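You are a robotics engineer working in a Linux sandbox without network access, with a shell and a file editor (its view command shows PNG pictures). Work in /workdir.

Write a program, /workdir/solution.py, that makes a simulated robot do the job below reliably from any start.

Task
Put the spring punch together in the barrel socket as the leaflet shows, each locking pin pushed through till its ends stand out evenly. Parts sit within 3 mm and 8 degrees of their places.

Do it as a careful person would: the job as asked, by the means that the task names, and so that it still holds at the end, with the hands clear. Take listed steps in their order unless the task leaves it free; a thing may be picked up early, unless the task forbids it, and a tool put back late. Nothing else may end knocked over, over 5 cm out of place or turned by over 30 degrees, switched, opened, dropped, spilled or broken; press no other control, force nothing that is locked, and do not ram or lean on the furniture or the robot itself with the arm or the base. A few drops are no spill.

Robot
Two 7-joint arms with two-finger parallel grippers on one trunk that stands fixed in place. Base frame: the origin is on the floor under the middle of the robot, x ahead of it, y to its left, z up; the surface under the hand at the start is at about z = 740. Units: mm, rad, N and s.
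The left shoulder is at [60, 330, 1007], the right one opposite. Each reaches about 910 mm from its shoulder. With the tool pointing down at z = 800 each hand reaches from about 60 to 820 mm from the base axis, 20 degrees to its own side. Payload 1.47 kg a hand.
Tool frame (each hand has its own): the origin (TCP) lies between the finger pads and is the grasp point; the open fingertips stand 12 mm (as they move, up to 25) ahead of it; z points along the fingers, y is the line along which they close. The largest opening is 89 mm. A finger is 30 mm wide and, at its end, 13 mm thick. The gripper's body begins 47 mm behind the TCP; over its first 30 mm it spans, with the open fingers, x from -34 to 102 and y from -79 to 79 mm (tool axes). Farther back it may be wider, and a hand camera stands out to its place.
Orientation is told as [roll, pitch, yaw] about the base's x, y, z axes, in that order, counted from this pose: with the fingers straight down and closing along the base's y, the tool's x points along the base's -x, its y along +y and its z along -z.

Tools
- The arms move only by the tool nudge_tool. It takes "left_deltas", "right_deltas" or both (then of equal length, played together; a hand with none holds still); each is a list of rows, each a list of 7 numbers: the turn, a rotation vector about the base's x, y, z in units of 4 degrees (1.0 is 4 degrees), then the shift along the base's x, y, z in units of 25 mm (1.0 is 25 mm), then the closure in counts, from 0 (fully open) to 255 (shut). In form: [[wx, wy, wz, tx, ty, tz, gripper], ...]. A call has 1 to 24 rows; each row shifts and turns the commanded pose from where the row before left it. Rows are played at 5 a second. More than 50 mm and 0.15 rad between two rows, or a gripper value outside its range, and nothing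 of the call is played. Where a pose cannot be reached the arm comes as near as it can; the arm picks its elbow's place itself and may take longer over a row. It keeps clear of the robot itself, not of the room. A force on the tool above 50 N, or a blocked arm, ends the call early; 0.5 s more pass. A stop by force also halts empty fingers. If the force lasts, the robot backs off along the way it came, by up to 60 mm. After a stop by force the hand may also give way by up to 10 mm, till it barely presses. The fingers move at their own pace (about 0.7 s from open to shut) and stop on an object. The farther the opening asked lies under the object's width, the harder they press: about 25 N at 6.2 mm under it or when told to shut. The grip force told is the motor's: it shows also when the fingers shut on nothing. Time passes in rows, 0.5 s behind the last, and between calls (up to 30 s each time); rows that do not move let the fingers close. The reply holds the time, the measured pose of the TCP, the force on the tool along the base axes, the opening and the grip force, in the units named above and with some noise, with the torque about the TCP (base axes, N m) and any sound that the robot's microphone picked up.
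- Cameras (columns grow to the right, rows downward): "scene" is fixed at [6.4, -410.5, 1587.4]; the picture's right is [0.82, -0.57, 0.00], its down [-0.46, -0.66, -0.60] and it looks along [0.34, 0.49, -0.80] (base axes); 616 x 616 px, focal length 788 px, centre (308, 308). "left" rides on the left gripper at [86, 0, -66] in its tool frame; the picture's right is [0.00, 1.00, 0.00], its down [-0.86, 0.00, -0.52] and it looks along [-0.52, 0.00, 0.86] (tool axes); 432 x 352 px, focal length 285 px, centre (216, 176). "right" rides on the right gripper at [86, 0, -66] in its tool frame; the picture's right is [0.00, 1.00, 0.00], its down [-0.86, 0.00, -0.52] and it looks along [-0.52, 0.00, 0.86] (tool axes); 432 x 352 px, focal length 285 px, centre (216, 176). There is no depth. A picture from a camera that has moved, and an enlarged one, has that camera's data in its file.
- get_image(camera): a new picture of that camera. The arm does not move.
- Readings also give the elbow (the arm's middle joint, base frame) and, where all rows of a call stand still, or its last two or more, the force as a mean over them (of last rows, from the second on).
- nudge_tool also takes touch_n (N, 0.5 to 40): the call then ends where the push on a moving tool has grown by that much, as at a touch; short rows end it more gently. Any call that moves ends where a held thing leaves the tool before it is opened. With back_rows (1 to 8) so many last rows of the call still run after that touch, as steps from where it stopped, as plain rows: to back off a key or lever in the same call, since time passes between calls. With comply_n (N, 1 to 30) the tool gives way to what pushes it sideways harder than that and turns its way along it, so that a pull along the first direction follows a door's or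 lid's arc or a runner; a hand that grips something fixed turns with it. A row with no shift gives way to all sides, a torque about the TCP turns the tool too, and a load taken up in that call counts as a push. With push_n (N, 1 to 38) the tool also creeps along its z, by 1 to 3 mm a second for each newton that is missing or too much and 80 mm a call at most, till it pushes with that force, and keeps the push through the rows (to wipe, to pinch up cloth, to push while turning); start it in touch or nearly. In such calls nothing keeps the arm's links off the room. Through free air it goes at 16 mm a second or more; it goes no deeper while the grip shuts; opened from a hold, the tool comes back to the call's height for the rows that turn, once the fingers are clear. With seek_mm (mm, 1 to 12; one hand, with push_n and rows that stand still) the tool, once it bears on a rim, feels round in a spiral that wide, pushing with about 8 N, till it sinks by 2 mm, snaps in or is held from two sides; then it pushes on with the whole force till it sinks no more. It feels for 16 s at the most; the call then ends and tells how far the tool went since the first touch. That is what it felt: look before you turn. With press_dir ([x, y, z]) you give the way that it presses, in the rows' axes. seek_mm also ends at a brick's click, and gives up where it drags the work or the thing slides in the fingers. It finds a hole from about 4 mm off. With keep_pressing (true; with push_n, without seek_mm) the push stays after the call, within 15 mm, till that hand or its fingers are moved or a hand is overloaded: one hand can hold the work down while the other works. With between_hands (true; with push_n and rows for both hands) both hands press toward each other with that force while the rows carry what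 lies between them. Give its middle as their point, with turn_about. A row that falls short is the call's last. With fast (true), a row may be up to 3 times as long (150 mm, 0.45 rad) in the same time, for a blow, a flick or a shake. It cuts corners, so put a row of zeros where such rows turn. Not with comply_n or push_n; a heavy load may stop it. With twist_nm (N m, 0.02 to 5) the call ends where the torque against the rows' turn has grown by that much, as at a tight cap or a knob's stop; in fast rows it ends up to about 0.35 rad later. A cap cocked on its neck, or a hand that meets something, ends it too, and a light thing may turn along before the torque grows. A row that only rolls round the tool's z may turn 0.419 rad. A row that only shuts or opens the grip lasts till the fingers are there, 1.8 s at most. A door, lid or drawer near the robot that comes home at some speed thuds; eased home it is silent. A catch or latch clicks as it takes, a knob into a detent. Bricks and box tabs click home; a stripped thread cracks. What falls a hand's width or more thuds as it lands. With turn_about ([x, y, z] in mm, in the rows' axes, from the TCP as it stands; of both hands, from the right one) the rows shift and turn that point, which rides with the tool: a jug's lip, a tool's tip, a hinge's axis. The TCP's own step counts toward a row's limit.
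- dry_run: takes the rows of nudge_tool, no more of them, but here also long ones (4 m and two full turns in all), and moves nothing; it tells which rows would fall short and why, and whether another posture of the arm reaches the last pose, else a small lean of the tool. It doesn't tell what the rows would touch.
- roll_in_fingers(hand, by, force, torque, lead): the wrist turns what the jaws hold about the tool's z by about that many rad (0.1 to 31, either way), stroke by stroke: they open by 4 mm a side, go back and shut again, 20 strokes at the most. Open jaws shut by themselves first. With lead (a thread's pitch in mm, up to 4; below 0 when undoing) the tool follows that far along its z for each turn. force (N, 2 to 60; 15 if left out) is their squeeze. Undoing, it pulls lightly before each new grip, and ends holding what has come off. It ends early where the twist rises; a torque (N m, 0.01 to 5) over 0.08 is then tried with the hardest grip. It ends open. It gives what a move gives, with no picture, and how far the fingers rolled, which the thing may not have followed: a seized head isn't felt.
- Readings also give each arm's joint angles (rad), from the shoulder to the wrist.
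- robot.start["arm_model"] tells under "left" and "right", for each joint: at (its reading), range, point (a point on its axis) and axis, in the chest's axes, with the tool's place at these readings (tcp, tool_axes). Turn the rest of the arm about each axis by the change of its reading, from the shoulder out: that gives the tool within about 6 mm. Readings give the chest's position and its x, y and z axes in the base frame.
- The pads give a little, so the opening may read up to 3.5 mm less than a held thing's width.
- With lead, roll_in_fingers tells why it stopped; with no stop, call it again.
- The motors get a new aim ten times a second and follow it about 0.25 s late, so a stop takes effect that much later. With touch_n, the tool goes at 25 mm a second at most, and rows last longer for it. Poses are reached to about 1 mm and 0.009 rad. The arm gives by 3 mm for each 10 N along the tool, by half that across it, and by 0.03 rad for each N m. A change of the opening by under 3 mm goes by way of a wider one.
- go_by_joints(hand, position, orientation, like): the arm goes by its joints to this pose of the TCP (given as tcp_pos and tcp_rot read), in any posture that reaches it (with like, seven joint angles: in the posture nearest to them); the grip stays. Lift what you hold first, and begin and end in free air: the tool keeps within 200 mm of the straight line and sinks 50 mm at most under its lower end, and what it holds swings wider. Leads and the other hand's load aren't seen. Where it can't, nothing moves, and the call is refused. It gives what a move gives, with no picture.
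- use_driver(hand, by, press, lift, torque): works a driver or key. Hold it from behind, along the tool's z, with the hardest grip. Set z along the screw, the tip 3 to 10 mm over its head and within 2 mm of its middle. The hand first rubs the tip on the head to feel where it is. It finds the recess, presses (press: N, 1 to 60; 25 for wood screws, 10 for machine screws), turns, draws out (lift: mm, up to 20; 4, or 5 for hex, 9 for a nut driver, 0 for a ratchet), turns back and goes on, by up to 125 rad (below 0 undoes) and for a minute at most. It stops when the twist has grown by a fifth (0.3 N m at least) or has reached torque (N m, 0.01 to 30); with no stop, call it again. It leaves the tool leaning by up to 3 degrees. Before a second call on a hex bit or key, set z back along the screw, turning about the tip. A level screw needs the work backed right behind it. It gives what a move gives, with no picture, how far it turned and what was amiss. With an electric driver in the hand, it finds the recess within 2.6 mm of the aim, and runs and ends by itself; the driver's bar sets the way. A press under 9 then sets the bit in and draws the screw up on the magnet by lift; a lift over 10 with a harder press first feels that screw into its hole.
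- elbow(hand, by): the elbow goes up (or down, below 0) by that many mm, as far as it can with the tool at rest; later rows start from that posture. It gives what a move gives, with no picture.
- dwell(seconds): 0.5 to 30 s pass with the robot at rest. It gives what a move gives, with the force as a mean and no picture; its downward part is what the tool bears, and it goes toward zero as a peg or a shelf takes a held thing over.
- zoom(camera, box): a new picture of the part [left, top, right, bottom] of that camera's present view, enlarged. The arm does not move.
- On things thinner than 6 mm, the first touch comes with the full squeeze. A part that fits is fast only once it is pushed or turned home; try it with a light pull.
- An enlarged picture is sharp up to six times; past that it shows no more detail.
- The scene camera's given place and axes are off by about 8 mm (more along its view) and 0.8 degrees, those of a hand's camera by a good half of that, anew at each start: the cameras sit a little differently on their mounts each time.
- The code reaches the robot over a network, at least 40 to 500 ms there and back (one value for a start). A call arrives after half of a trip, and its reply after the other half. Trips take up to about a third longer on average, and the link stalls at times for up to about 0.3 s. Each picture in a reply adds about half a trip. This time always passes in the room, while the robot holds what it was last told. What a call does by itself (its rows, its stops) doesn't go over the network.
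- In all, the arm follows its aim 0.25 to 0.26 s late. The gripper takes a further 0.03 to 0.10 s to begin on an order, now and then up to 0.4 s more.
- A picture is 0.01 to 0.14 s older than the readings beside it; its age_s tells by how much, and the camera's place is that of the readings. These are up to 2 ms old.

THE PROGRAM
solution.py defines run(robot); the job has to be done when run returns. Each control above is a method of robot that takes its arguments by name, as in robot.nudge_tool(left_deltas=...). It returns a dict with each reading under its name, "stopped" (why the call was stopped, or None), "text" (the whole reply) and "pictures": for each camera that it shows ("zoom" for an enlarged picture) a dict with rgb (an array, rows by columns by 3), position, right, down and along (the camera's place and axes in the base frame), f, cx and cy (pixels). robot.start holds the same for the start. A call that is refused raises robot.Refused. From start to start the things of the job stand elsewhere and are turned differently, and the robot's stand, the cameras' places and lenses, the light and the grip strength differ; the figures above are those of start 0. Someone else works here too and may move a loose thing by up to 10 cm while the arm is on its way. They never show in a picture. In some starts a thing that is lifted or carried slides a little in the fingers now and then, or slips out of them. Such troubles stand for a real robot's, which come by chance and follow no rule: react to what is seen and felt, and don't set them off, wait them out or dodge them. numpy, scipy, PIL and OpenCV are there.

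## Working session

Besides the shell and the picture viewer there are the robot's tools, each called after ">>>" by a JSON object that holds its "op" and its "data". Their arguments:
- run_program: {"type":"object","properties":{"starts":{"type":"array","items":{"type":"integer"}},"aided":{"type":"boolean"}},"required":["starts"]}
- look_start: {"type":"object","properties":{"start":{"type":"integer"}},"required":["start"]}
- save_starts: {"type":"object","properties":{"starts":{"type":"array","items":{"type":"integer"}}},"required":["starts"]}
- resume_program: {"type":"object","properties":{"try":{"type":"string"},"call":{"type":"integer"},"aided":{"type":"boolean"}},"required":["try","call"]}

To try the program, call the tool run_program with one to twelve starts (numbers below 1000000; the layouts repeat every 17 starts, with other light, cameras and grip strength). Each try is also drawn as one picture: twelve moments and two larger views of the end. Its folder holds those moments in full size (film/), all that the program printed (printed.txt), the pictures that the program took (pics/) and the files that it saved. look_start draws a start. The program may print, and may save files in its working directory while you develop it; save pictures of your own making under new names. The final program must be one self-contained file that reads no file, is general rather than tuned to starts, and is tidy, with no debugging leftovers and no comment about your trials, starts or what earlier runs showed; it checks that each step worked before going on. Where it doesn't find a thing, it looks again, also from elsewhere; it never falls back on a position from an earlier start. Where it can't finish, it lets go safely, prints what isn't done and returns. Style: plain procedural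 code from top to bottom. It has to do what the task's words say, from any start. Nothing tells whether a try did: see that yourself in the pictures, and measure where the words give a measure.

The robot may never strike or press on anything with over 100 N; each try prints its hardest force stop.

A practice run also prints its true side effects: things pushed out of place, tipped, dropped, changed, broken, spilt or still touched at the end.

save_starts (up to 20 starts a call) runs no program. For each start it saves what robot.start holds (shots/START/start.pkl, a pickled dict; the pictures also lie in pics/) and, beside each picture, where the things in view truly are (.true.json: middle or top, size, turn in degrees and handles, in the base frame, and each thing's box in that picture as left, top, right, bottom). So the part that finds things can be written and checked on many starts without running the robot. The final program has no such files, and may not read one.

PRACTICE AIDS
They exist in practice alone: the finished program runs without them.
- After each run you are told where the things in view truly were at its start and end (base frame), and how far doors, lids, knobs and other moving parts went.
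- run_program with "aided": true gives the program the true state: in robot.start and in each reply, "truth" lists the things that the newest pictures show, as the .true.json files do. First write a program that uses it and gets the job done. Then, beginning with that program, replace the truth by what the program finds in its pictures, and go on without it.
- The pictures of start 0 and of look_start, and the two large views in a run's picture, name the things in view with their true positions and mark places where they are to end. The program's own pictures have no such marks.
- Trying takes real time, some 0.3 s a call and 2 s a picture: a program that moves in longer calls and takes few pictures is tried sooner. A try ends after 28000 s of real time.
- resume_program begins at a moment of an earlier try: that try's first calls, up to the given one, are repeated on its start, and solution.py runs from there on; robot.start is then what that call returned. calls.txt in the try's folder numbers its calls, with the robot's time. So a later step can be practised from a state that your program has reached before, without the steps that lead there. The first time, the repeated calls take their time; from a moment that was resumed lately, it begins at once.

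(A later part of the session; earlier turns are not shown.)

```bash
cd /workdir && cat src/d_fit.py src/d_stock.py
```

```text
# ---------------------------------------------------------------- what the pixels are made of

def ramp(values, low, high):
    return np.clip((values - low) / (high - low), 0, 1)


def develop(view):
    """Give a picture its shades: how much each pixel looks like steel, brass and so on, against the wood."""
    red, green, blue = np.moveaxis(np.log(view.rgb.astype(np.float32) + 10), 2, 0)
    tones = np.dstack([(red + green + blue) / 3, blue - red, green - (red + blue) / 2])
    lit = cv2.blur(tones, (5, 5))[::4, ::4].reshape(-1, 3)
    lit = lit[lit[:, 0] >= np.percentile(lit[:, 0], 30)]
    wood = np.median(lit[lit[:, 1] <= np.percentile(lit[:, 1], 25)], axis=0)
    for _ in range(3):
        wood = np.median(lit[np.abs(lit[:, 1] - wood[1]) < 0.08], axis=0)
    light, blue, green = np.moveaxis(tones - wood, 2, 0)
    grey, green = ramp(blue, 0.03, 0.38), ramp(green, -0.03, 0.05)
    view.shades = {"grey": grey, "steel": grey * (1 - green) * ramp(light, -0.7, 0.05), "green": grey * green,
                   "black": grey * (1 - green) * ramp(light, 0.2, -0.3), "ungreen": 1 - green,
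                   "coil": np.maximum(ramp(blue, -0.08, 0.25), ramp(light, -0.5, -1.1)) * (1 - green),
                   "paper": grey * (1 + ramp(light, 0.2, 0.6)) / 2 - 0.5, "wood": 1 - grey,
                   "brass": ramp(blue, -0.15, -0.45),
                   "pine": ramp(blue, 0.0, -0.12), "dim": -light, "light": light, "blue": 2 * blue}
    view.hidden = np.zeros(light.shape, np.float32)
    for finger in np.split(finger_points(view.opening), 2):
        hide(view, view.tcp + finger @ view.tool.T)
    return view


def hide(view, points):
    """Leave out of account what lies behind the hull of these points."""
    points = points[(points - view.place) @ view.axes[2] > 15]
    if len(points) > 2:
        cv2.fillConvexPoly(view.hidden, cv2.convexHull(project(view, points).astype(np.int32)), 1.0)


def sample(picture, pixels, outside=0.0):
    pixels = (pixels - 0.5).astype(np.float32)
    return cv2.remap(picture, pixels[..., 0], pixels[..., 1], cv2.INTER_LINEAR,
                     borderMode=cv2.BORDER_CONSTANT, borderValue=outside)


# ---------------------------------------------------------------- outlines
# An outline is a list of edges: the shade that lies inside, points, and the ways out of the shape there.

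def arc_edge(shade, centre, axis, toward, radius, span=np.pi):
    """An arc round the axis that reaches by span to both sides of the way toward."""
    angles = np.linspace(-span, span, int(span * 8) + 1)[:-1, None] + 1 / 8
    across = unit(np.cross(axis, toward))
    out = np.cos(angles) * np.cross(across, axis) + np.sin(angles) * across
    return shade, centre + radius * out, out, np.cross(axis, out)


def line_edge(shade, start, end, out, count=12):
    points = start + (end - start) * ((np.arange(count)[:, None] + 1) / (count + 1))
    return shade, points, np.tile(out, (count, 1)), np.tile(unit(end - start), (count, 1))


def box_outline(shade, foot, axis, size, eye):
    """The silhouette of a level box with this middle of its foot: each side shows its lower or upper edge."""
    edges = []
    for out, depth, width in ((axis, *size[:2]), (np.cross(Z, axis), size[1], size[0])):
        for way in (out, -out):
            middle = foot + way * depth / 2
            middle = middle + size[2] * Z * ((eye - middle) @ way < 0)
            edges.append(line_edge(shade, middle - np.cross(Z, way) * width / 2, middle + np.cross(Z, way) * width / 2, way))
    return edges


def socket_outline(foot, axis, eye):
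    return (box_outline("grey", foot, axis, PLATE, eye)
            + box_outline("ungreen", foot + PLATE[2] * Z, axis, BLOCK, eye))


def rest_outline(foot, axis, eye):
    return box_outline("black", foot, axis, REST, eye)


def stand_outline(foot, axis, eye):
    return (box_outline("pine", foot, axis, STAND, eye)
            + [arc_edge("dim", foot - 55 * axis + STAND[2] * Z, Z, X, 13)])


def leaflet_outline(foot, axis, eye):
    corners = foot - axis * LEAFLET[0] / 2, foot + axis * LEAFLET[0] / 2
    up = LEAFLET[1] * np.cross(Z, axis) + LEAFLET[2] * Z
    return [line_edge("paper", *corners, -up), line_edge("paper", corners[0], corners[0] + up / 2, -axis),
            line_edge("paper", corners[1], corners[1] + up / 2, axis)]


def rod_outline(shade, start, end, radius, eye, polished):
    """The flanks and the two ends of a rod; a polished one that lies shows grey only where it mirrors the room."""
    axis = unit(end - start)
    facing = unit(np.cross(np.cross(axis, eye - start), axis))
    span = 0.95 if polished else np.pi / 2
    across = np.cross(axis, unit(facing + polished * Z))
    lit = np.cross(across, axis)
    edges = [line_edge(shade, start + radius * way, end + radius * way, side * across)
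             for side in (1, -1) for way in [np.cos(span) * lit + side * np.sin(span) * across]]
    for tip, out in ((start, -axis), (end, axis)):
        shown = (eye - tip) @ out > 0
        shade, points, _, along = arc_edge(shade, tip, axis, -lit if shown else lit, radius, min(span, 1.2))
        edges.append((shade, points, np.tile(out, (len(points), 1)), along))
    return edges


def hole_edge(part, eye):
    """The mouth of the cross hole on the side of the camera."""
    radius, bore = SIZE[part.kind][0], part.bore * np.sign(part.bore @ (eye - part.middle))
    shade, rim, out, along = arc_edge("blue", top_of(part) - HOLE_DEPTH[part.kind] * part.axis, bore, part.axis, 3.5)
    sideways = (rim - part.middle) @ np.cross(part.axis, bore)
    return shade, rim + np.sqrt(radius ** 2 - sideways[:, None] ** 2) * bore, out, along


def part_outline(part, eye, upright):
    """What shows of a part; the flanks of a polished one that stands mirror the wood, and don't."""
    (radius, length), shade, top = SIZE[part.kind], SHADE[part.kind], top_of(part)
    if part.kind in DRILLED and upright:
        return ([arc_edge("steel", top - CHAMFER[part.kind] * part.axis, part.axis, X, radius)]
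                + ([] if part.bore is None else [hole_edge(part, eye)]))
    if part.kind == "plunger":
        neck = top - (length - POINT_LENGTH) * part.axis
        return (rod_outline(shade, top, neck, radius, eye, True)[:3]
                + rod_outline(shade, neck, neck - (POINT_LENGTH - 8) * part.axis, 3, eye, True)[:2])
    sunk = 14.5 * (part.kind == "return spring" and upright)
    return rod_outline(shade, top - CHAMFER[part.kind] * part.axis,
                       top - (length - sunk - CHAMFER[part.kind]) * part.axis, radius, eye, shade == "steel")


# ---------------------------------------------------------------- fitting outlines to pictures

def trace(outline, view):
    """The outline in the picture: its pixels, the ways out there, and the pixels that a mm takes."""
    points, out, along = (np.vstack([edge[column] for edge in outline]) for column in (1, 2, 3))
    pixels = project(view, points)
    normals = unit(project(view, points + 0.1 * along) - pixels)[:, ::-1] * [1, -1]
    normals *= np.sign(np.sum((project(view, points + 0.1 * out) - pixels) * normals, axis=1, keepdims=True))
    return pixels, normals, view.focal / np.maximum((points - view.place) @ view.axes[2], 10)


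def edge_strengths(outline, view, reach):
    """How much the shade falls at each of the OFFSETS times reach across the outline, and what is in sight."""
    pixels, normals, scale = trace(outline, view)
    places = pixels[:, None] + normals[:, None] * (scale[:, None] * OFFSETS * reach)[..., None]
    cuts = np.cumsum([len(edge[1]) for edge in outline])[:-1]
    shades = np.vstack([sample(view.shades[edge[0]], piece) for edge, piece in zip(outline, np.split(places, cuts))])
    if outline[0][0] == "coil":
        shades = np.minimum(np.maximum.accumulate(shades, 1), np.maximum.accumulate(shades[:, ::-1], 1)[:, ::-1])
    blur = max(2.0, 12.8 / (scale.mean() * reach))
    falls = -ndimage.gaussian_filter1d(shades, blur, axis=1, order=1, mode="nearest") * blur * 2.5
    clear = ndimage.minimum_filter1d(sample(view.hidden, places, 1.0) < 0.01, 2 * int(blur) + 3, axis=1)
    return np.maximum(falls, 0) * clear, clear, pixels, normals / scale[:, None]


def support(outline_for, views, slack=1.5):
    """How well the two best pictures bear out the weaker half of an outline, from 0 to about 1."""
    scores = []
    for view in views:
        falls, clear = edge_strengths(outline_for(view), view, 3 * slack)[:2]
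        strengths = np.sort(np.where(clear[:, 24], falls[:, 19:30].max(axis=1), 0.08))
        scores.append(strengths[:len(strengths) // 2].mean() * (clear[:, 24].mean() > 0.25))
    return np.sqrt(max(scores) * sorted(scores)[-2:][0])


def fit(model, views, guess, spread, reaches):
    """The values, within about their spread of the guess, at which the model's outline lies on the edges.

    model(values, view) gives the outline; reaches tell how far from it, in mm, each round looks."""
    spread = np.asarray(spread, float)
    moves = np.diag(spread)[spread > 0]
    known = np.zeros(len(moves))
    for reach in reaches:
        values = guess + known @ moves
        edges, slopes = [], []
        for view in views:
            falls, _, pixels, across = edge_strengths(model(values, view), view, reach)
            edges.append(falls)
            slopes.append(np.column_stack([np.sum((project(view, np.vstack([edge[1] for edge in model(
                values + 1e-3 * move, view)])) - pixels) * across, axis=1) * 1e3 / reach for move in moves]))
        edges, slopes = np.vstack(edges), np.vstack(slopes)
        step = np.zeros(len(moves))
        if reach > 2.5:
            trials = np.random.default_rng(0).normal(size=(1500, len(moves)))
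            trials *= np.minimum(1, 0.6 / (np.abs(slopes).max(axis=0) + 1e-9)) * np.linspace(0, 1, 1500)[:, None]
            index = np.clip(np.round(trials @ slopes.T * 16 + 24), 0, 48).astype(int)
            votes = edges[np.arange(len(edges)), index].sum(axis=1)
            step = trials[np.argmax(votes * (1 - 0.01 * np.sum((known + trials) ** 2, axis=1)))]
        for window in (0.3, 0.2, 0.2, 0.15):
            near = edges ** 2 * np.exp(-0.5 * ((OFFSETS - (slopes @ step)[:, None]) / window) ** 2)
            strength = near.sum(axis=1) + 1e-9
            weight = np.sqrt(np.minimum(strength, 2)) * TRUST
            step = np.linalg.solve(slopes.T @ (slopes * weight[:, None]) + np.eye(len(moves)),
                                   slopes.T @ (weight * (near @ OFFSETS) / strength) - known)
        known = known + step
    model(guess + known @ moves, views[0])
    return guess + known @ moves


def refit(part, views, shift, twist, reaches):
    """The part, shifted and turned by about so much along and round the base's axes to suit the pictures."""
    def posed(values):
        rotation = turn(values[3:])
        return moved(part, rotation, part.middle + values[:3] - rotation @ part.middle)
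    return posed(fit(lambda values, view: part_outline(posed(values), view.place, stands(part)), views,
                     np.zeros(6), [*shift, *twist], reaches))


def mean_strength(outline, view, slack):
    return edge_strengths(outline, view, 3 * slack)[0][:, 19:30].max(axis=1).mean()


def find_bore(part, views):
    """The direction of an upright part's cross hole, or None where the pictures do not show it."""
    def strength(bore):
        trial = new_part(part.kind, part.middle, part.axis, bore)
        view = max(views, key=lambda view: abs(unit((view.place - part.middle) * [1, 1, 0]) @ bore))
        return support(lambda view: [hole_edge(trial, view.place)], [view], 0.8)
    bore = max(map(heading, np.radians(np.arange(0, 180, 3))), key=strength)
    cell.note = [strength(heading(a)) for a in np.radians(np.arange(0, 180, 3))]
    return bore if strength(bore) > 0.12 else None


def seen(part, views, slack=1.5):
    """How well the pictures show the part in this pose."""
    bare = new_part(part.kind, part.middle, part.axis)
    return support(lambda view: part_outline(bare, view.place, stands(part)), views, slack)


TRUST = 3.0
OFFSETS = np.linspace(-1.5, 1.5, 49)
PLATE, BLOCK, REST, STAND, LEAFLET = (116, 60, 8), (50, 46, 22), (84, 64, 8), (176, 64, 20), (420, 134, 265)
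SHADE = {"barrel": "steel", "return spring": "coil", "plunger": "steel", "pin": "steel", "outer spring": "coil",
         "collar": "brass"}
CHAMFER = {"barrel": 0.8, "return spring": 1.0, "plunger": 1.7, "pin": 0.6, "outer spring": 1.5, "collar": 0.5}
HOLE_DEPTH = {"barrel": 13.0, "plunger": 12.0}


def stands(part):
    return abs(part.axis[2]) > 0.7


def top_of(part):
    return part.middle + part.axis * SIZE[part.kind][1] / 2


# ---------------------------------------------------------------- taking stock of the bench

PLAN_CORNER, PLAN_SIZE = np.array([150.0, -520.0]), (750, 1040)


def plan(views, shade, level, width=None):
    """How much of a shade, in patches up to this width, the pictures show at each mm of a level plane."""
    total = np.zeros((*PLAN_SIZE, 2), np.float32)
    for view in views:
        lens = np.array([[view.focal, 0, view.centre[0] - 0.5], [0, view.focal, view.centre[1] - 0.5], [0, 0, 1]])
        onto = lens @ view.axes @ np.column_stack([Y, X, [*PLAN_CORNER, cell.bench + level] - view.place])
        picture, shown = view.shades[shade], 1 - view.hidden
        if width:
            size = int(1.2 * width * view.focal / (view.place[2] - cell.bench - level)) + 4
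            picture = cv2.morphologyEx(picture, cv2.MORPH_TOPHAT, np.ones((size, size)))
        total += cv2.warpPerspective(np.dstack([picture * shown, shown]), onto, PLAN_SIZE[::-1],
                                     flags=cv2.INTER_LINEAR | cv2.WARP_INVERSE_MAP)
    return total[..., 0] / (total[..., 1] + 0.3)


def stencil(length, width, bearing):
    """Weights that compare a rectangle, or a disc where the length is 0, with a band round it."""
    band = min(3 + width / 4, 12)
    half = int(np.hypot(length, width) / 2 + band) + 1
    x, y = np.mgrid[-half:half + 1, -half:half + 1]
    along, across = x * np.cos(bearing) + y * np.sin(bearing), y * np.cos(bearing) - x * np.sin(bearing)
    beyond = np.maximum(abs(along) - length / 2, abs(across) - width / 2) if length else np.hypot(x, y) - width / 2
    inside, outside = beyond < 0, (beyond > 1) & (beyond < band)
    return (inside / inside.sum() - outside / outside.sum()).astype(np.float32)


def likely_places(views, shade, level, length, width, count):
    """The places at this level, with their bearings, that look most like such a shape."""
    picture = plan(views, shade, level, None if shade == "paper" else width) * (cell.inland > 0)
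    bearings = np.linspace(0, np.pi, int(np.clip(4 * length / width, 18, 45)) if length else 1, endpoint=False)
    scores = np.array([cv2.filter2D(picture, -1, stencil(length, width, bearing), borderType=cv2.BORDER_CONSTANT)
                       for bearing in bearings])
    best = scores.max(axis=0)
    peaks = np.argwhere((best == ndimage.maximum_filter(best, int(width) + 8)) & (best > 0.06))
    peaks = peaks[np.argsort(-best[tuple(peaks.T)])[:count]]
    return [(np.array([*(PLAN_CORNER + peak), cell.bench + level]), bearings[scores[:, peak[0], peak[1]].argmax()])
            for peak in peaks]


def find_fixture(views, outline, shade, level, length, width):
    """The middle of a fixture's foot and its long axis, or None."""
    def model(values, view):
        return outline(values[:3], heading(values[3]), view.place)
    fits = [fit(model, views, np.array([*place[:2], cell.bench, bearing + flip]), (length / 20, length / 20, 0, 0.06),
                (length / 12, 8, 4))
            for place, bearing in likely_places(views, shade, level, length, width, 3) for flip in (0, np.pi)]
    scores = [support(lambda view: model(values, view), views, 4) for values in fits]
    cell.note = np.sort(scores)[::-1]
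    if max(scores, default=0) > 0.1:
        values = fits[np.argmax(scores)]
        return values[:3], heading(values[3])
    return None


def block_on(foot, axis, size):
    return box(foot + size[2] / 2 * Z, np.column_stack([axis, np.cross(Z, axis), Z]), size)


def hide_solids(views, solids):
    for solid in solids:
        rim = np.array([heading(angle) for angle in np.arange(8) * np.pi / 4])
        rim = rim if solid.round else np.sign(rim[1::2].round(3))
        corners = solid.middle + (np.vstack([rim + Z, rim - Z]) * (solid.half + 2)) @ solid.axes.T
        for view in views:
            hide(view, corners)


def find_bench(views):
    """Note for each mm of the plan how far it lies inside the edge of the bench's wooden top."""
    labels = ndimage.label(ndimage.binary_opening(plan(views, "wood", 0) > 0.6, iterations=5))[0]
    top = np.argwhere(labels == np.bincount(labels.ravel())[1:].argmax() + 1)
    top = cv2.fillConvexPoly(np.zeros(PLAN_SIZE, np.uint8), cv2.convexHull(top[:, ::-1].astype(np.int32)), 1)
    cell.inland = ndimage.distance_transform_edt(top)


def note_socket(foot, line):
    cell.socket, cell.line = foot, line
    axis = heading(line)
    bolts = [rod(foot + side * 43 * axis, foot + side * 43 * axis + 14 * Z, 7) for side in (1, -1)]
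    cell.fixtures["socket"] = [block_on(foot, axis, PLATE), block_on(foot + PLATE[2] * Z, axis, BLOCK), *bolts]


def find_fixtures(views):
    """Note where the leaflet, the pin rest and the plunger's stand are."""
    found = find_fixture(views, leaflet_outline, "paper", 5, LEAFLET[0], 30)
    if found:
        foot, axis = found
        up = LEAFLET[1] * np.cross(Z, axis) + LEAFLET[2] * Z
        axes = np.column_stack([axis, np.cross(unit(up), axis), unit(up)])
        cell.fixtures["leaflet"] = [box(foot + up / 2 + 40 * axes[:, 1], axes, (LEAFLET[0] + 10, 84, np.linalg.norm(up) + 10))]
        hide_solids(views, cell.fixtures["leaflet"])
    found = find_fixture(views, rest_outline, "black", REST[2], *REST[:2])
    if found:
        cell.fixtures["rest"] = [block_on(*found, REST), block_on(*found, (72, 18, 24))]
        hide_solids(views, cell.fixtures["rest"][1:])
    found = find_fixture(views, stand_outline, "pine", STAND[2], *STAND[:2])
    if found:
        foot, axis = found
        cell.fixtures["stand"] = [block_on(foot, axis, STAND), block_on(foot + 60 * axis, axis, (56, 64, 50))]


def likely_poses(views, kind, ground):
    """Poses in which a part of this kind may stand or lie on something so high."""
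    radius, length = SIZE[kind]
    if kind != "pin":
        foot = ground + IN_STAND.get(kind, 0)
        level = length if kind in (*DRILLED, "collar") else 0.7 * length
        shade = "grey" if kind in DRILLED else SHADE[kind]
        for place, _ in likely_places(views, shade, foot + level, 0, 2 * radius, 8):
            yield new_part(kind, place + (length / 2 - level) * Z)
    point = POINT_LENGTH * (kind == "plunger")
    for place, bearing in likely_places(views, SHADE[kind], ground + radius, length - point, 1.7 * radius, 8):
        for axis in [heading(bearing), -heading(bearing)][:2 if point else 1]:
            yield new_part(kind, place - point / 2 * axis, axis)


def find_part(views, kind):
    """The part of this kind that the pictures show best, or None."""
    best, most = None, 0.1
    cell.note = []
    for ground in (0, PLATE[2], STAND[2]):
        for part in sorted(likely_poses(views, kind, ground), key=lambda part: -seen(part, views, 4))[:3]:
            tilt = 0.0 if kind in DRILLED and stands(part) else 0.1
            part = refit(part, views, (3, 3, 3), (tilt, tilt, 0.1), (6, 4, 2.5))
            score = seen(part, views)
            cell.note.append(score)
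            if score > most:
                best, most = part, score
        if most > 0.25:
            break
    return best


IN_STAND = {"plunger": 6, "return spring": 4}
```

```bash
cd /workdir && cat src/e_act.py
```

```text
# ---------------------------------------------------------------- taking hold

GRIP_DEPTH = {"barrel": 25, "return spring": 10, "plunger": 25, "outer spring": 22, "collar": 7}
LYING_GRIP = {"barrel": 36, "return spring": 7, "plunger": 38, "outer spring": 13}
PIN_BITE = 8.0
YAWS = np.arange(24) * np.pi / 12


def in_tool(part, place, axes):
    return moved(part, axes.T, -place @ axes)


def in_room(hand):
    """Where the part in this hand is now."""
    place, axes = pose_now(hand)
    return moved(cell.held[hand], axes, place)


def top_of(part):
    return part.middle + part.axis * SIZE[part.kind][1] / 2


def height_of(part):
    return part_points(part)[:, 2].max()


def ways_up(part):
    """The part as it is and, where both its ends are alike, turned end for end."""
    return [part] if part.kind in DRILLED else [part, new_part(part.kind, part.middle, -part.axis)]


def corner_grip(point, height, yaw, pitch):
    """A pitched grip that holds a point so high over the ground with the lowest corner of the pads."""
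    axes = tool_axes(yaw, pitch)
    corner = point - (height - 0.6) * Z + height * (1 / np.tan(pitch) - np.tan(pitch)) / 2 * heading(yaw)
    return corner - axes @ [-16, 0, 25], axes


def grips(part, to_fit):
    """Ways to take a part, to fit it or only to move it: the part as it is meant, TCP, tool axes and a cost."""
    radius, length = SIZE[part.kind]
    for way in ways_up(part):
        bearing = azimuth(way.axis)
        if way.axis[2] > 0.7:
            for pitch in (0.0, 0.3, 0.55, 0.85):
                for yaw in YAWS:
                    axes = tool_axes(yaw, pitch)
                    place = top_of(way) - GRIP_DEPTH[part.kind] * Z - 25 * axes[:, 2]
                    if part.kind == "collar" and pitch:
                        place = corner_grip(top_of(way) - 4 * Z, 4, yaw, pitch)[0]
                    lean = turn(swing(Z, way.axis))
                    place, axes = top_of(way) + lean @ (place - top_of(way)), lean @ axes
                    askew = 0 if way.bore is None else way.bore @ axes[:, 1]
                    yield way, place, axes, 4 * pitch + 15 * abs(axes[2, 1]) + 12 * askew ** 2
        elif way.axis[2] > -0.7:
            if part.kind == "pin":
                axes = turn(swing(heading(bearing), way.axis)) @ tool_axes(bearing + np.pi)
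                yield way, way.middle - axes @ [16 + length / 2 - PIN_BITE, 0, 25.4 - radius], axes, 0.0
            elif part.kind in LYING_GRIP:
                for pitch in (0.8, 0.95, 0.6):
                    point = top_of(way) - LYING_GRIP[part.kind] * way.axis
                    yield way, *corner_grip(point, radius - 0.7, bearing, pitch), 5 * abs(pitch - 0.8)
            if not to_fit:
                for along in {"plunger": (18,), "pin": (0, 14)}.get(part.kind, (0,)):
                    point = way.middle + along * way.axis
                    for yaw in (bearing, bearing + np.pi):
                        yield way, point + (25.6 - radius) * Z, tool_axes(yaw), 0.5
                        for pitch in (0.45, 0.8, 1.0):
                            yield way, *corner_grip(point, radius, yaw, pitch), 1 + 2 * pitch


def opening_for(part):
    return 2 * SIZE[part.kind][0] + (9 if part.kind == "pin" else 14)


def grip_room(hand, part, place, axes):
    """The least clearance of a grip, where the fingers may come close to what the part rests on."""
    others = obstacles([part])
    fingers = place + finger_points(opening_for(part)) @ axes.T
    fingers = fingers[fingers[:, 2] > part_points(part)[:, 2].min() + 3]
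    return min(room_at(hand, place, axes, obstacles()) - 3, gap(fingers + 3 * Z, others))


def choose_grip(parts, hands, goals):
    """The best part, hand and grip with which one of the goals, if any are given, can be reached; or None."""
    options = [(cost + strain(hand, place, axes), part, way, hand, place, axes)
               for part in parts for way, place, axes, cost in grips(part, goals is not None) for hand in hands]
    best, least = None, np.inf
    for cost, part, way, hand, place, axes in sorted(options, key=lambda option: option[0]):
        if cost >= least:
            break
        room = grip_room(hand, part, place, axes)
        cost += max(0, 9 - room) ** 2 / 6
        if room < 0.5 or cost >= least or room_at(hand, place + 70 * Z, axes, obstacles()) < 3:
            continue
        if goals is None or choose_goal(hand, goals(in_tool(way, place, axes)), [part]) is not None:
            best, least = Record(part=part, way=way, hand=hand, place=place, axes=axes), cost
    return best


def choose_goal(hand, goals, without=(), routed=False):
    """The least awkward goal (TCP, tool axes, way in, cost) that is in reach and clear, or None."""
    solids, others = obstacles(without), obstacles([*without, *cell.fitted])
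    best, least = None, np.inf
    for cost, place, axes, way in sorted(((cost + strain(hand, place, axes), place, axes, way)
                                          for place, axes, way, cost in goals), key=lambda option: option[0]):
        if cost >= least:
            break
        room = min(room_at(hand, place, axes, solids), room_at(hand, place - way, axes, solids),
                   gap(place + finger_points(36) @ axes.T + 2 * Z, others))
        cost += max(0, 12 - room) ** 2 / 12
        if room > 3 and cost < least and not (routed and find_route(hand, place - way, axes, 8) is None):
            best, least = (place, axes, way), cost
    return best


def go_before(hand, goals):
    """Take the hand to where the way into the best of these goals begins; gives that goal."""
    goal = choose_goal(hand, goals, routed=not is_parked(hand))
    if goal is None:
        raise Setback("the %s hand cannot get to its goal" % hand)
    place, axes, way = goal
    travel(hand, place - way, axes)
    settle(hand, place - way, axes, tolerance=1.5)
    return place, axes


def take(kind, goals):
    """Pick up a part of this kind so that it can be brought to one of its goals; gives the hand."""
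    for _ in range(3):
        for hand in HANDS:
            park(hand)
        parts = [part for part in cell.loose if part.kind == kind]
        upset = kind == "barrel" and parts[0].axis[2] < 0.7
        wanted = (lambda held: rest_poses(held, Z)) if upset else goals
        grip = choose_grip(parts, HANDS, wanted)
        if grip is None:
            move_aside(parts, wanted)
            continue
        pick_up(grip, wanted)
        if not upset:
            return grip.hand
        put_down(grip.hand, Z, goals)
    raise Setback("no way to take the " + kind)


def move_aside(parts, goals):
    """Move one of these parts to where a grip that suits the goals is possible, or else what hems it in."""
    grip = choose_grip(parts, HANDS, None)
    if grip is None:
        grip, goals = choose_grip(hindrances(parts), HANDS, None), None
    if grip is None:
        raise Setback("no way to take the " + parts[0].kind)
    pick_up(grip, None)
    put_down(grip.hand, in_room(grip.hand).axis, goals)
    park(grip.hand)


def hindrances(parts):
    """The loose parts without which one of these could be taken."""
    everything, found = cell.loose, []
    for other in everything:
        if other.kind not in ("plunger", "return spring", parts[0].kind):
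            cell.loose = [part for part in everything if part is not other]
            found += [other] * (choose_grip(parts, HANDS, None) is not None)
    cell.loose = everything
    return found


def hemmed_in(part):
    """Whether the punch, once it stands in the socket, will keep the hands from this part."""
    goals = (lambda held: pin_poses(held, 1)) if part.kind == "pin" else seat_poses
    cell.fitted = [new_part(kind, on_axis(SEATED[kind])) for kind in (*DRILLED, "outer spring", "collar")]
    grip = choose_grip([part], HANDS, goals)
    cramped = grip is None or grip_room(grip.hand, part, grip.place, grip.axes) < 3
    cell.fitted = []
    return cramped


def make_room():
    """Move away the small parts that lie too close to the socket."""
    for _ in range(5):
        parts = [part for part in cell.loose if part.kind in ("pin", "collar", "outer spring")
                 and np.linalg.norm(part.middle - cell.socket) < 110 and hemmed_in(part)]
        if not parts:
            return
        move_aside(parts[:1], (lambda held: pin_poses(held, 1)) if parts[0].kind == "pin" else seat_poses)


def free_spots():
    """Places on the bench with room all round, the handiest first."""
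    spots = cell.socket + [(x, y, 0) for x in np.arange(-45, 200, 30) for y in np.arange(-300, 301, 30)]
    room = np.min([distance_to(solid, spots + level * Z) for solid in obstacles() for level in (5, 60, 140)], axis=0)
    room = np.minimum(room, np.linalg.norm(spots - cell.socket, axis=1) - 60)
    cost = np.linalg.norm(spots - [max(cell.socket[0], 420), 0, cell.bench], axis=1) - 6 * np.minimum(room, 80)
    return spots[np.argsort(cost)][:15]


def rest_poses(held, axis, spots=None):
    """Goals that set the held part down, upright or lying as this direction of its axis says."""
    upright = abs(axis[2]) > 0.7
    level = turn(swing(DOWN @ held.axis, Z if upright else heading(azimuth(DOWN @ held.axis)))) @ DOWN
    height = SIZE[held.kind][1] / 2 if upright else SIZE[held.kind][0]
    return [(spot + height * Z - turn(yaw * Z) @ level @ held.middle, turn(yaw * Z) @ level, -30 * Z, 0.0)
            for spot in (free_spots()[:4] if spots is None else spots) for yaw in YAWS[::3]]


def put_down(hand, axis, goals=None):
    """Set the held part down on a free spot, from which it can be taken to one of the goals."""
    held = cell.held[hand]
    for spot in free_spots():
        for option in sorted(rest_poses(held, axis, [spot]), key=lambda option: strain(hand, *option[:2])):
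            place, axes = option[:2]
            part = moved(held, axes, place)
            if choose_goal(hand, [option], routed=True) is None:
                continue
            if goals is None or choose_grip([part], HANDS, goals) is not None:
                go_before(hand, [option])
                check_hold(hand)
                part = moved(held, axes, place)
                creep(hand, place + 8 * Z, axes, -22 * Z, 22, 5)
                creep(hand, place - 6 * Z, axes, -14 * Z, 14, 1.5)
                cell.loose.append(part)
                let_go(hand, (height_of(part) - cell.bench + 25) * Z)
                return
    raise Setback("no free spot for the " + held.kind)


def pick_up(grip, goals):
    """Look closely at the part from above, grip it and lift it clear."""
    hand, part, kind = grip.hand, grip.part, grip.part.kind
    set_opening(hand, max(opening_for(part), 40))
    rise = height_of(part) - (grip.place[2] - 25)
    travel(hand, grip.place + (rise + 55) * Z, grip.axes)
    for above in (rise + 55, rise + 12):
        settle(hand, grip.place + above * Z, grip.axes, tolerance=3)
        if not sight(hand, part):
            raise Setback("the %s is not where it was" % kind)
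        if kind in DRILLED and part.axis[2] > 0.7 and part.bore is None:
            find_bore(hand, part)
        grip = choose_grip([part], [hand], goals)
        if grip is None:
            raise Setback("no way to take the " + kind)
        if np.linalg.norm(turn_vector(grip.axes @ cell.aim[hand][1].T)) > 0.2:
            travel(hand, grip.place + above * Z, grip.axes, margin=5)
    set_opening(hand, opening_for(part))
    settle(hand, grip.place + above * Z, grip.axes, tolerance=1.2)
    flat = kind == "collar" or abs(part.axis[2]) < 0.7
    creep(hand, grip.place + 4 * Z, grip.axes, -(above - 4) * Z, 18, 6)
    creep(hand, grip.place - flat * 1.5 * Z, grip.axes, -4 * Z, 6, 1.5)
    if pose_now(hand)[0][2] > grip.place[2] + 2.5:
        raise Setback("the fingers came down on something at the " + kind)
    width = set_opening(hand, 0)
    if not -3.5 < width - 2 * SIZE[kind][0] < 2:
        raise Setback("the fingers missed the " + kind)
    cell.held[hand] = in_tool(grip.way, *pose_now(hand))
    cell.held[hand].middle[1] = cell.held[hand].axis[1] = 0
    cell.loose = [other for other in cell.loose if other is not part]
    check_hold(hand, lifted=False)
    foot = part_points(part)[:, 2].min()
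    lift = max(cell.bench + 62 - foot, 20) if kind in ("plunger", "return spring") else 20
    slide(hand, cell.aim[hand][0] + lift * Z, pace=8)
    check_hold(hand, lifted="lifted")


def let_go(hand, away):
    """Open the fingers a little and draw the hand back."""
    held, cell.held[hand] = cell.held[hand], None
    set_opening(hand, opening_for(held) - 2)
    slide(hand, cell.aim[hand][0] + away, pace=10)


# ---------------------------------------------------------------- fitting the upright parts

# Heights over the bench of a part's middle: where it meets the rim of what takes it, and in its place.
MEETS = {"barrel": 72.5, "return spring": 119, "plunger": 121, "outer spring": 177, "collar": 162}
SEATED = {"barrel": 52.5, "return spring": 38, "plunger": 88, "outer spring": 114, "collar": 137}
PIN_LEVELS = (82, 146)


def on_axis(level):
    return np.array([*cell.socket[:2], cell.bench + level])


def start_level(kind):
    """The height from which a part is lowered into its place."""
    return MEETS[kind] + 14 + (POINT_LENGTH if kind == "plunger" else 0)


def upright_poses(held, middle):
    """Poses that hold a part upright with its middle there, and its cross hole, if known, along the plate."""
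    way = -(start_level(held.kind) + cell.bench - middle[2]) * Z
    level = turn(swing(DOWN @ held.axis, Z)) @ DOWN
    yaws = YAWS if held.bore is None else cell.line - azimuth(level @ held.bore) + np.array([0, np.pi])
    return [(middle - turn(yaw * Z) @ level @ held.middle, turn(yaw * Z) @ level, way, 0.0) for yaw in yaws]


def seat_poses(held):
    level = SEATED[held.kind]
    if held.kind == "return spring":
        lowest = (finger_points(10) - held.middle) @ held.axis
        level = 96 - max(lowest.min(), -8)
    return upright_poses(held, on_axis(level))


def stood_at(held, axes, middle):
    """The pose near these tool axes at which the held part stands upright with its middle there."""
    axes = turn(swing(axes @ held.axis, Z)) @ axes
    if held.bore is not None:
        axes = turn(wrap(cell.line - azimuth(axes @ held.bore), np.pi) * Z) @ axes
    return middle - axes @ held.middle, axes


def fit_upright(kind):
    hand = take(kind, seat_poses)
    place, axes = go_before(hand, seat_poses(cell.held[hand]))
    seat = (place + axes @ cell.held[hand].middle)[2] - cell.bench
    check_hold(hand)
    centre = sight_mouth(hand, kind)
    for offset in [np.zeros(3)] + [1.5 * heading(angle) for angle in np.arange(6) * np.pi / 3]:
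        place, axes = stood_at(cell.held[hand], axes, np.array([*centre[:2], cell.bench + MEETS[kind]]) + offset)
        above = in_room(hand).middle[2] - cell.bench - MEETS[kind]
        settle(hand, place + above * Z, axes, tolerance=1.5)
        if above > 6:
            creep(hand, place + 4 * Z, axes, (4 - above) * Z, 12, 4)
        settle(hand, place + 2.5 * Z, axes, tolerance=0.7)
        if not creep(hand, place - 5 * Z, axes, -7.5 * Z, 2.5, 1.25, force=6):
            break
        print("touch at", in_room(hand).middle)
        slide(hand, cell.aim[hand][0] + 5 * Z, pace=5)
    else:
        raise Setback("the %s does not go in" % kind)
    seat_place = place + (seat - MEETS[kind]) * Z
    creep(hand, seat_place + 3 * Z, axes, seat_place + 8 * Z - place, 14, 3.5, force=6)
    slide(hand, cell.aim[hand][0] - (cell.aim[hand][0][2] - seat_place[2] + 2) * Z, pace=1.5, touch_n=3)
    print("seated at", in_room(hand).middle, cell.reading[hand + "_force"])
    part = new_part(kind, on_axis(SEATED[kind]))
    cell.fitted.append(part)
    highest = max(height_of(other) for other in cell.fitted)
    let_go(hand, max(highest + 55 - cell.aim[hand][0][2], 20) * Z)
    check_fitted(hand, part)
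    if kind == "plunger":
        line_up(hand, part)


def line_up(hand, part):
    """Turn the barrel or the plunger till its cross hole runs along the socket's plate."""
    for _ in range(4):
        find_bore(hand, part)
        error = wrap(azimuth(part.bore) - cell.line, np.pi)
        if abs(error) < 0.035:
            return
        twist(hand, part, -error)
    raise Setback("the %s does not line up" % part.kind)


def twist(hand, part, angle):
    place = top_of(part) + 4 * Z
    poses = [(place, tool_axes(yaw), -40 * Z, 0.0) for yaw in YAWS
             if all(room_at(hand, place, tool_axes(yaw + share * angle), obstacles()) > 8 for share in (0.5, 1))
             and abs(posture_for(hand, place, tool_axes(yaw + angle / 2))[6]) < 2.9 - abs(angle) / 2]
    axes = go_before(hand, poses)[1]
    set_opening(hand, opening_for(part))
    creep(hand, place, axes, -40 * Z, 20, 8)
    settle(hand, place, axes)
    slide(hand, place, turn(np.sign(angle) * 0.02 * Z) @ axes)
    set_opening(hand, 0)
    axes = turn(angle * Z) @ pose_now(hand)[1]
    place = pose_now(hand)[0]
    cell.aim[hand] = pose_now(hand)
    slide(hand, place, axes)
    cell.held[hand] = part
    let_go(hand, 45 * Z)


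# ---------------------------------------------------------------- fitting the pins

# A pin that is being pushed lies so against the side of the shut fingertips.
PUSHER = new_part("pin", np.array([36.0, 0, 21]), X)


def pin_pose(held, direction, roll, middle):
    axes = tool_axes(azimuth(direction) + np.pi)
    axes = turn(roll * direction) @ turn(swing(axes @ held.axis, direction)) @ axes
    return middle - axes @ held.middle, axes


def pin_poses(held, number, signs=(1, -1)):
    """Poses that hold a pin in its place; at the lower pin the hand has to lean clear of the plunger."""
    rolls = (0.0, 0.5, -0.5) if number else (0.95, -0.95, 1.1, -1.1)
    return [(*pin_pose(held, sign * heading(cell.line), roll, on_axis(PIN_LEVELS[number])),
             46 * sign * heading(cell.line), 2 * abs(roll)) for sign in signs for roll in rolls]


def fit_pin(number):
    hand = take("pin", lambda held: pin_poses(held, number))
    place, axes = go_before(hand, pin_poses(cell.held[hand], number))
    direction = axes @ cell.held[hand].axis
    radius = SIZE["plunger" if number else "barrel"][0]
    check_hold(hand)
    hole = sight_hole(hand, number)
    axes = turn(swing(axes @ cell.held[hand].axis, direction)) @ axes
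    place = hole - axes @ cell.held[hand].middle
    across = np.cross(Z, direction)
    for offset in [np.zeros(3)] + [1.5 * (np.cos(a) * across + np.sin(a) * Z) for a in np.arange(6) * np.pi / 3]:
        mouth = place + offset - (radius + 20) * direction
        settle(hand, mouth - 7 * direction, axes, tolerance=1.5)
        creep(hand, mouth - 2 * direction, axes, 5 * direction, 5, 2.5)
        settle(hand, mouth - 2 * direction, axes, tolerance=0.6)
        if not creep(hand, mouth + 7 * direction, axes, 9 * direction, 3, 1.0):
            break
        print("touch at", in_room(hand).middle)
    else:
        raise Setback("the pin does not go in")
    free = 20 + cell.held[hand].middle[0] - 16
    depth = min(free - 1.5, radius + 20)
    touched = creep(hand, mouth + depth * direction, axes, (depth - 7) * direction, 6, 1.5, force=5)
    print("pin at", touched, in_room(hand).middle, cell.reading[hand + "_force"])
    pin = new_part("pin", on_axis(PIN_LEVELS[number]), direction)
    cell.fitted.append(pin)
    pin_note(hand, pin, "before")
    let_go(hand, -26 * direction)
    pin_note(hand, pin, "released")
    set_opening(hand, 0)
    push_pin(hand, hole - axes @ PUSHER.middle, axes, direction)
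    even_out(hand, pin, number)


def push_pin(hand, place, axes, direction):
    """Push a pin with the side of the shut fingertips till the hand is at this place, and draw back."""
    way = ((place - pose_now(hand)[0]) @ direction) * direction
    settle(hand, place - way, axes, tolerance=1.5)
    if creep(hand, place, axes, way, 4, 1.5, force=8):
        print("push touch", (place - pose_now(hand)[0]) @ direction)
    slide(hand, cell.aim[hand][0] - 16 * direction, pace=8)


def even_out(hand, pin, number):
    """Push the end that stands out farther, till both stand out evenly."""
    for _ in range(4):
        excess = pin_excess(hand, pin, number)
        if abs(excess) < 1.2:
            return
        direction = -np.sign(excess) * heading(cell.line)
        poses = pin_poses(PUSHER, number, (-np.sign(excess),))
        hand = hand if choose_goal(hand, poses) else OTHER[hand]
        park(OTHER[hand])
        set_opening(hand, 0)
        place, axes = go_before(hand, poses)
        slide(hand, place - (abs(excess) + 8) * direction, pace=8)
        push_pin(hand, place, axes, direction)
    raise Setback("the pin does not stand out evenly")
```

```bash
cd /workdir && cat src/z_truth.py; cat dev/off.py dev/cals.py dev/rec.py dev/show.py
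```

```text
# ================================================================ DEV: truth stand-ins and picture records
import pickle, time, traceback
np.set_printoptions(precision=1, suppress=True, linewidth=200)
NAMES = {"drilled barrel": "barrel", "return spring": "return spring", "pointed plunger": "plunger",
         "locking pin": "pin", "outer spring": "outer spring", "brass collar": "collar"}
DEV = Record(n=0, truth=[], calls=0)


class Spy:
    def __init__(self, robot):
        self.r, self.start, self.Refused = robot, robot.start, robot.Refused
    def __getattr__(self, name):
        def call(**kw):
            r = getattr(self.r, name)(**kw)
            DEV.calls += 1
            if r.get("truth") is not None: DEV.truth = r["truth"]
            if r.get("stopped") and "as much as was asked" not in r["stopped"]: print("   STOP", DEV.calls, r["stopped"][:110])
            for l in r["text"].split("\n"):
                if any(w in l.lower() for w in ("sound", "heard", "thud", "click", "short")): print("   NOTE", DEV.calls, l[:200])
            return r
        return call


def keep(tag, view, **more):
    DEV.n += 1
    d = dict(vars(view)); d["rgb"] = cv2.imencode(".png", view.rgb, [cv2.IMWRITE_PNG_COMPRESSION, 1])[1]
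    d.update(tag=tag, truth=DEV.truth, held=cell.held[view.hand] and dict(vars(cell.held[view.hand])), call=DEV.calls,
             focal0=cell.focal[view.hand], socket=getattr(cell, "socket", None), **more)
    pickle.dump(d, open("v%03d_%s.pkl" % (DEV.n, tag.replace(" ", "")), "wb"))
    return view


def true_part(t):
    kind = NAMES[t["name"]]
    yaw, tilt = np.radians([t["yaw"], t["tilt"]])
    axis = heading(yaw) if kind == "pin" else heading(yaw - np.pi / 2) * np.sin(tilt) + Z * np.cos(tilt)
    if kind == "collar" and t["tilt"] > 8: axis = heading(np.radians(-68)) * np.sin(tilt) + Z * np.cos(tilt)
    return Record(kind=kind, middle=np.array(t["centre"], float), axis=axis, bore=None, yaw=yaw, tilt=t["tilt"])
DEV.tiltdir = 0


def true_near(kind, middle, within=15):
    c = [true_part(t) for t in DEV.truth if NAMES.get(t["name"]) == kind]
    c = sorted(c, key=lambda p: np.linalg.norm(p.middle - middle))
    return c[0] if c and np.linalg.norm(c[0].middle - middle) < within else None


def survey():
    seen = {}
    for hand in HANDS:
        park(hand)
    for hand in HANDS:
        set_opening(hand, 89)
        for x, y in ((430, 330), (560, 150), (330, 130), (450, -30)):
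            axes = tool_axes(SIDE[hand] * np.pi / 2, CAMERA_LEAN)
            travel(hand, viewpoint(np.array([x, SIDE[hand] * y, cell.bench]), axes, 420), axes)
            keep("survey", take_view(hand))
            for t in DEV.truth: seen[t["name"], tuple(t["centre"])] = t
            if True:
                for box_ in ([0, 0, 216, 176], [216, 0, 432, 176], [108, 132, 324, 308]):
                    v = Record(hand=hand, opening=89); v.tcp, v.tool = pose_now(hand)
                    p = cell.robot.zoom(camera=hand, box=box_)["pictures"]["zoom"]
                    v.rgb, v.focal, v.centre = p["rgb"], p["f"], np.array([p["cx"], p["cy"]])
                    keep("tile", v)
        park(hand)
    cell.loose = []
    for t in seen.values():
        c = np.array(t["centre"], float); R = turn(np.radians(t["yaw"]) * Z)
        if abs(c[1]) > 480: continue
        if t["name"] in NAMES:
            p = true_part(t)
            if not any(np.linalg.norm(p.middle - q.middle) < 3 for q in cell.loose + cell.fitted) and not (cell.fitted and np.linalg.norm((p.middle - cell.socket)[:2]) < 6): cell.loose.append(p)
        elif t["name"] == "pin rest":
            cell.fixtures["rest"] = [box([*c[:2], 744], R, (64, 84, 8)), box([*c[:2], 752], R, (18, 72, 24))]
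            cell.socket = np.array([c[0] - 9.7, c[1] + 150.4, 740]); cell.line = np.pi / 2
            cell.fixtures["socket"] = [box(cell.socket + 4 * Z, np.eye(3), (60, 117, 8)), box(cell.socket + 15 * Z, np.eye(3), (46, 51, 30))] + [rod(cell.socket + s * 43 * Y, cell.socket + s * 43 * Y + 14 * Z, 7) for s in (1, -1)]
        elif t["name"] == "plunger stand":
            cell.fixtures["stand"] = [box([*c[:2], 750], R, (176, 64, 20)), box(c + R[:, 0] * 60, R, (56, 64, 50))]
        elif t["name"] == "leaflet":
            n = R[:, 1]; foot = np.array([*c[:2], 740]) - n * 96; up = unit(n * 134 + Z * 265)
            cell.fixtures["leaflet"] = [box(foot + up * 150 + 5 * np.cross(up, R[:, 0]), np.column_stack([R[:, 0], np.cross(up, R[:, 0]), up]), (420, 10, 300))]
    print("survey:", [(p.kind, p.middle.tolist()) for p in cell.loose], list(cell.fixtures))


def calibrate(hand):
    park(OTHER[hand])
    target = cell.socket + 15 * Z
    for yaw, pitch, dist in ((0, 0, 200), (1.57, 0.3, 170), (1.57, 0, 260), (3.14, 0, 200), (3.14, 0.5, 170), (4.71, 0, 200), (0.8, -0.2, 200)):
        axes = tool_axes(SIDE[hand] * yaw, pitch)
        for extra in (0, 40, 80, 130):
            place = viewpoint(target, axes, dist + extra)
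            if room_at(hand, place, axes, obstacles()) > 15 and gap(place + finger_points(89) @ axes.T, obstacles()) > 15:
                try:
                    travel(hand, place, axes)
                    keep("cal", take_view(hand, target, 170))
                except Setback as e: print("cal", e)
                break


def sight(hand, part):
    keep("sight_" + part.kind, take_view(hand, top_of(part) if part.kind in ("barrel", "plunger") and part.axis[2] > .7 else part.middle, 100))
    p = true_near(part.kind, part.middle)
    if p is None: return False
    part.middle, part.axis = p.middle, p.axis
    return True


def check_hold(hand, lifted=True):
    kind = cell.held[hand].kind
    now = in_room(hand)
    keep(("hold_" if lifted else "gripped_") + kind, take_view(hand, top_of(now) - 12 * now.axis if kind in DRILLED else now.middle, 75))
    p = true_near(kind, now.middle, 40)
    if p is None: raise Setback("not in the hand")
    t = in_tool(p, *pose_now(hand))
    print("  hold", kind, lifted, "believed", cell.held[hand].middle, cell.held[hand].axis * 57.3, "true", t.middle, "tilt", p.tilt, "yaw", round(np.degrees(p.yaw - yaw_and_tilt(pose_now(hand)[1])[0])) % 360, "w", cell.reading[hand + "_grip_width"], "call", DEV.calls)
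    if cell.held[hand].bore is not None: cell.held[hand].bore = heading(p.yaw) @ pose_now(hand)[1]
    if np.linalg.norm(t.middle - cell.held[hand].middle) > 1.5:
        print("   SLID", t.middle - cell.held[hand].middle)
        cell.held[hand].middle = t.middle * [1, 0, 1]


def sight_mouth(hand, kind):
    keep("mouth_" + kind, take_view(hand, on_axis(MEETS[kind] - SIZE[kind][1] / 2 + (44 if kind == "plunger" else 0)), 80))
    return cell.socket


def sight_hole(hand, number):
    keep("hole%d" % number, take_view(hand, on_axis(PIN_LEVELS[number] + 10), 70))
    return on_axis(PIN_LEVELS[number])


def look_from(hand, target, yaw, pitch, dist, width, tag):
    axes = tool_axes(yaw, pitch)
    for extra in (0, 25, 50, 80):
        place = viewpoint(target, axes, dist + extra)
        if room_at(hand, place, axes, obstacles()) > 12 and gap(place + finger_points(cell.reading[hand + "_grip_width"]) @ axes.T, obstacles()) > 12:
            try:
                travel(hand, place, axes)
            except Setback as e:
                print("look", e); return
            return keep(tag, take_view(hand, target, width))


def check_fitted(hand, part):
    set_opening(hand, 60)
    keep("fitted_" + part.kind, take_view(hand, on_axis(SEATED[part.kind] + SIZE[part.kind][1] / 2), 110))
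    if part.kind in ("barrel", "return spring"):
        look_from(hand, on_axis(80), SIDE[hand] * 1.57, CAMERA_LEAN, 150, 60, "bore_" + part.kind)
    p = true_near(part.kind, part.middle, 100)
    print("  fitted", part.kind, p and (p.middle - part.middle, p.tilt), "call", DEV.calls)
    if p is None or np.linalg.norm(p.middle - part.middle) > 6: raise Setback("not fitted")


def find_bore(hand, part):
    target = top_of(part) - 12 * Z
    yaw0 = yaw_and_tilt(cell.aim[hand][1])[0]
    for yaw in (yaw0, yaw0 + 1.57 * (1 if joints_now(hand)[6] * SIDE[hand] < 0 else -1)):
        look_from(hand, target, yaw, -0.2, 160, 70, "azimuth_" + part.kind)
    p = true_near(part.kind, part.middle)
    print("  azimuth", part.kind, round(np.degrees(p.yaw)))
    part.bore = heading(p.yaw)


def pin_excess(hand, pin, number):
    set_opening(hand, 60)
    for yaw in (0, 3.14):
        look_from(hand, pin.middle, yaw, 0, 200, 80, "even%d" % number)
    p = true_near("pin", pin.middle, 25)
    print("  pin", p and (p.middle - pin.middle, round(np.degrees(p.yaw))), "call", DEV.calls)
    if p is None: raise Setback("pin lost")
    return (p.middle - pin.middle) @ heading(cell.line)


def pin_note(hand, pin, tag):
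    keep("pin" + tag, take_view(hand, pin.middle, 90))
    p = true_near("pin", pin.middle, 40)
    print("  pin", tag, p and ((p.middle - pin.middle) @ pin.axis, round(np.degrees(p.yaw))), "call", DEV.calls)


def run(robot):
    begin(Spy(robot))
    survey()
    for hand in HANDS:
        calibrate(hand)
        park(hand)
    for step, arg in ((lambda a: make_room(), "room"), (fit_upright, "barrel"), (fit_upright, "return spring"), (fit_upright, "plunger"), (fit_pin, 0),
                      (fit_upright, "outer spring"), (fit_upright, "collar"), (fit_pin, 1)):
        done = len(cell.fitted)
        for attempt in range(4):
            print("==", arg, "t", cell.reading["time_s"], "call", DEV.calls)
            try:
                step(arg)
                break
            except Setback as e:
                print("SETBACK", e, "call", DEV.calls)
                if len(cell.fitted) > done: break
                for hand in HANDS:
                    if cell.held[hand] is not None and cell.reading[hand + "_grip_width"] > 3 and "left the tool" not in str(e):
                        print("still holding"); return
                    cell.held[hand] = None
                    if cell.aim[hand][0][2] < 940:
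                        set_opening(hand, 45)
                        keep("after", take_view(hand))
                        slide(hand, cell.aim[hand][0] + 60 * Z)
                survey()
        else:
            break
    for hand in HANDS: park(hand)
    print("end t", cell.reading["time_s"])


"""load the program's parts offline"""
import sys; sys.path.insert(0,'/workdir/dev')
from rec import *
def program(*parts):
    g={}
    for p in parts: exec(compile(open(f'/workdir/src/{p}.py').read(),f'/workdir/src/{p}.py','exec'),g)
    return g
from PIL import Image, ImageDraw
def overlay(g,view,outlines,scale=1,gamma=0.8,text=''):
    im=cv2.resize(((view.rgb/255.)**gamma*255).astype(np.uint8),None,fx=scale,fy=scale,interpolation=cv2.INTER_CUBIC)
    for o,col in zip(outlines,[(255,0,0),(0,255,0),(0,255,255),(255,0,255),(255,255,0)]*9):
        for e in o:
            for p in g['project'](view,e[1]):
                if np.all(np.abs(p)<3000): cv2.circle(im,(int(p[0]*scale*16-8),int(p[1]*scale*16-8)),14,col,-1,cv2.LINE_AA,4)
    cv2.putText(im,text or view.file[-38:-4],(3,12),0,0.4,(255,255,0),1)
    return im
def sheet(ims,cols,out='/tmp/a.png'):
    h=max(i.shape[0] for i in ims); w=max(i.shape[1] for i in ims)
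    W=np.zeros((h*((len(ims)+cols-1)//cols),w*cols,3),np.uint8)
    for k,i in enumerate(ims): W[k//cols*h:k//cols*h+i.shape[0],k%cols*w:k%cols*w+i.shape[1]]=i
    Image.fromarray(W).save(out)
CALS=pickle.load(open('/workdir/dev/cals.pkl','rb')) if os.path.exists('/workdir/dev/cals.pkl') else {}
def ready(g,V,cal=True):
    for v in V:
        run=os.path.dirname(v.file)
        v.place,v.axes=g['camera_pose'](v,CALS[run,v.hand][:6] if cal else np.zeros(6)); g['develop'](v)
    return V
def first_survey(run):
    return [v for v in views(run,'survey')][:8]
NAMES = {"drilled barrel": "barrel", "return spring": "return spring", "pointed plunger": "plunger","locking pin": "pin", "outer spring": "outer spring", "brass collar": "collar"}
def truths(V):
    tr={}
    for v in V:
        for t in v.truth: tr[t['name'],tuple(t['centre'])]=t
    return list(tr.values())
def versus(part,tr):
    c=[t for t in tr if NAMES.get(t['name'])==part.kind]
    if not c: return np.full(3,np.nan),None
    t=min(c,key=lambda t:np.linalg.norm(part.middle-t['centre']))
    return part.middle-t['centre'],t
"""cache of calibrations for the recorded runs"""
from off import *
g=program('a_head','b_motion','c_cam','d_fit'); globals().update({k:v for k,v in g.items() if k[0]!='_'})
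out={}
for run in RUNS:
  for hand in HANDS:
    V=[v for v in views(run,'cal') if v.hand==hand]
    for v in V: v.place,v.axes=camera_pose(v,np.zeros(6)); develop(v)
    s=np.round(V[0].socket)
    def model(x,view):
        view.place,view.axes=camera_pose(view,x[:6])
        return socket_outline(x[6:9],heading(x[9]),view.place)
    x=fit(model,V,np.array([0,0,0,0,0,0,*s,np.pi/2]),[4,4,4,.01,.01,.01,3,3,0,.03],(12,8,5,3,1.5))
    out[run,hand]=x
pickle.dump(out,open('/workdir/dev/cals.pkl','wb'))
"""offline access to recorded views"""
import pickle,glob,cv2,numpy as np,subprocess,os,sys
from types import SimpleNamespace as Record
np.set_printoptions(precision=2,suppress=True,linewidth=200)
def load(f):
    d=pickle.load(open(f,'rb')); d['rgb']=cv2.imdecode(d['rgb'],1); d['file']=f
    return Record(**d)
def views(run,*tags):
    return [load(f) for f in sorted(sum((glob.glob(f'{run}/v???_{t}.pkl') for t in tags),[]))]
RUNS=sorted(glob.glob('/workdir/runs/017_start*')+glob.glob('/workdir/runs/018_start*'))
"""show.py out cols scale gamma pkl..."""
import sys,pickle,cv2,numpy as np
from PIL import Image, ImageDraw
out=sys.argv[1]; cols=int(sys.argv[2]); sc=float(sys.argv[3]); g=float(sys.argv[4]); fs=sys.argv[5:]
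ims=[]
for f in fs:
    d=pickle.load(open(f,'rb')); im=d['rgb'] if d['rgb'].ndim==3 else cv2.imdecode(d['rgb'],1)
    im=((im/255.)**g*255).astype(np.uint8)
    i=Image.fromarray(im); i=i.resize((int(i.width*sc),int(i.height*sc)),Image.LANCZOS)
    ImageDraw.Draw(i).text((3,3),f.split('/')[-2][4:]+' '+f.split('/')[-1][:-4],fill=(255,255,0)); ims.append(i)
w=max(i.width for i in ims); h=max(i.height for i in ims)
W=Image.new('RGB',(w*cols,h*((len(ims)+cols-1)//cols)))
for k,i in enumerate(ims): W.paste(i,((k%cols)*w,(k//cols)*h))
W.save(out); print(W.size)
```

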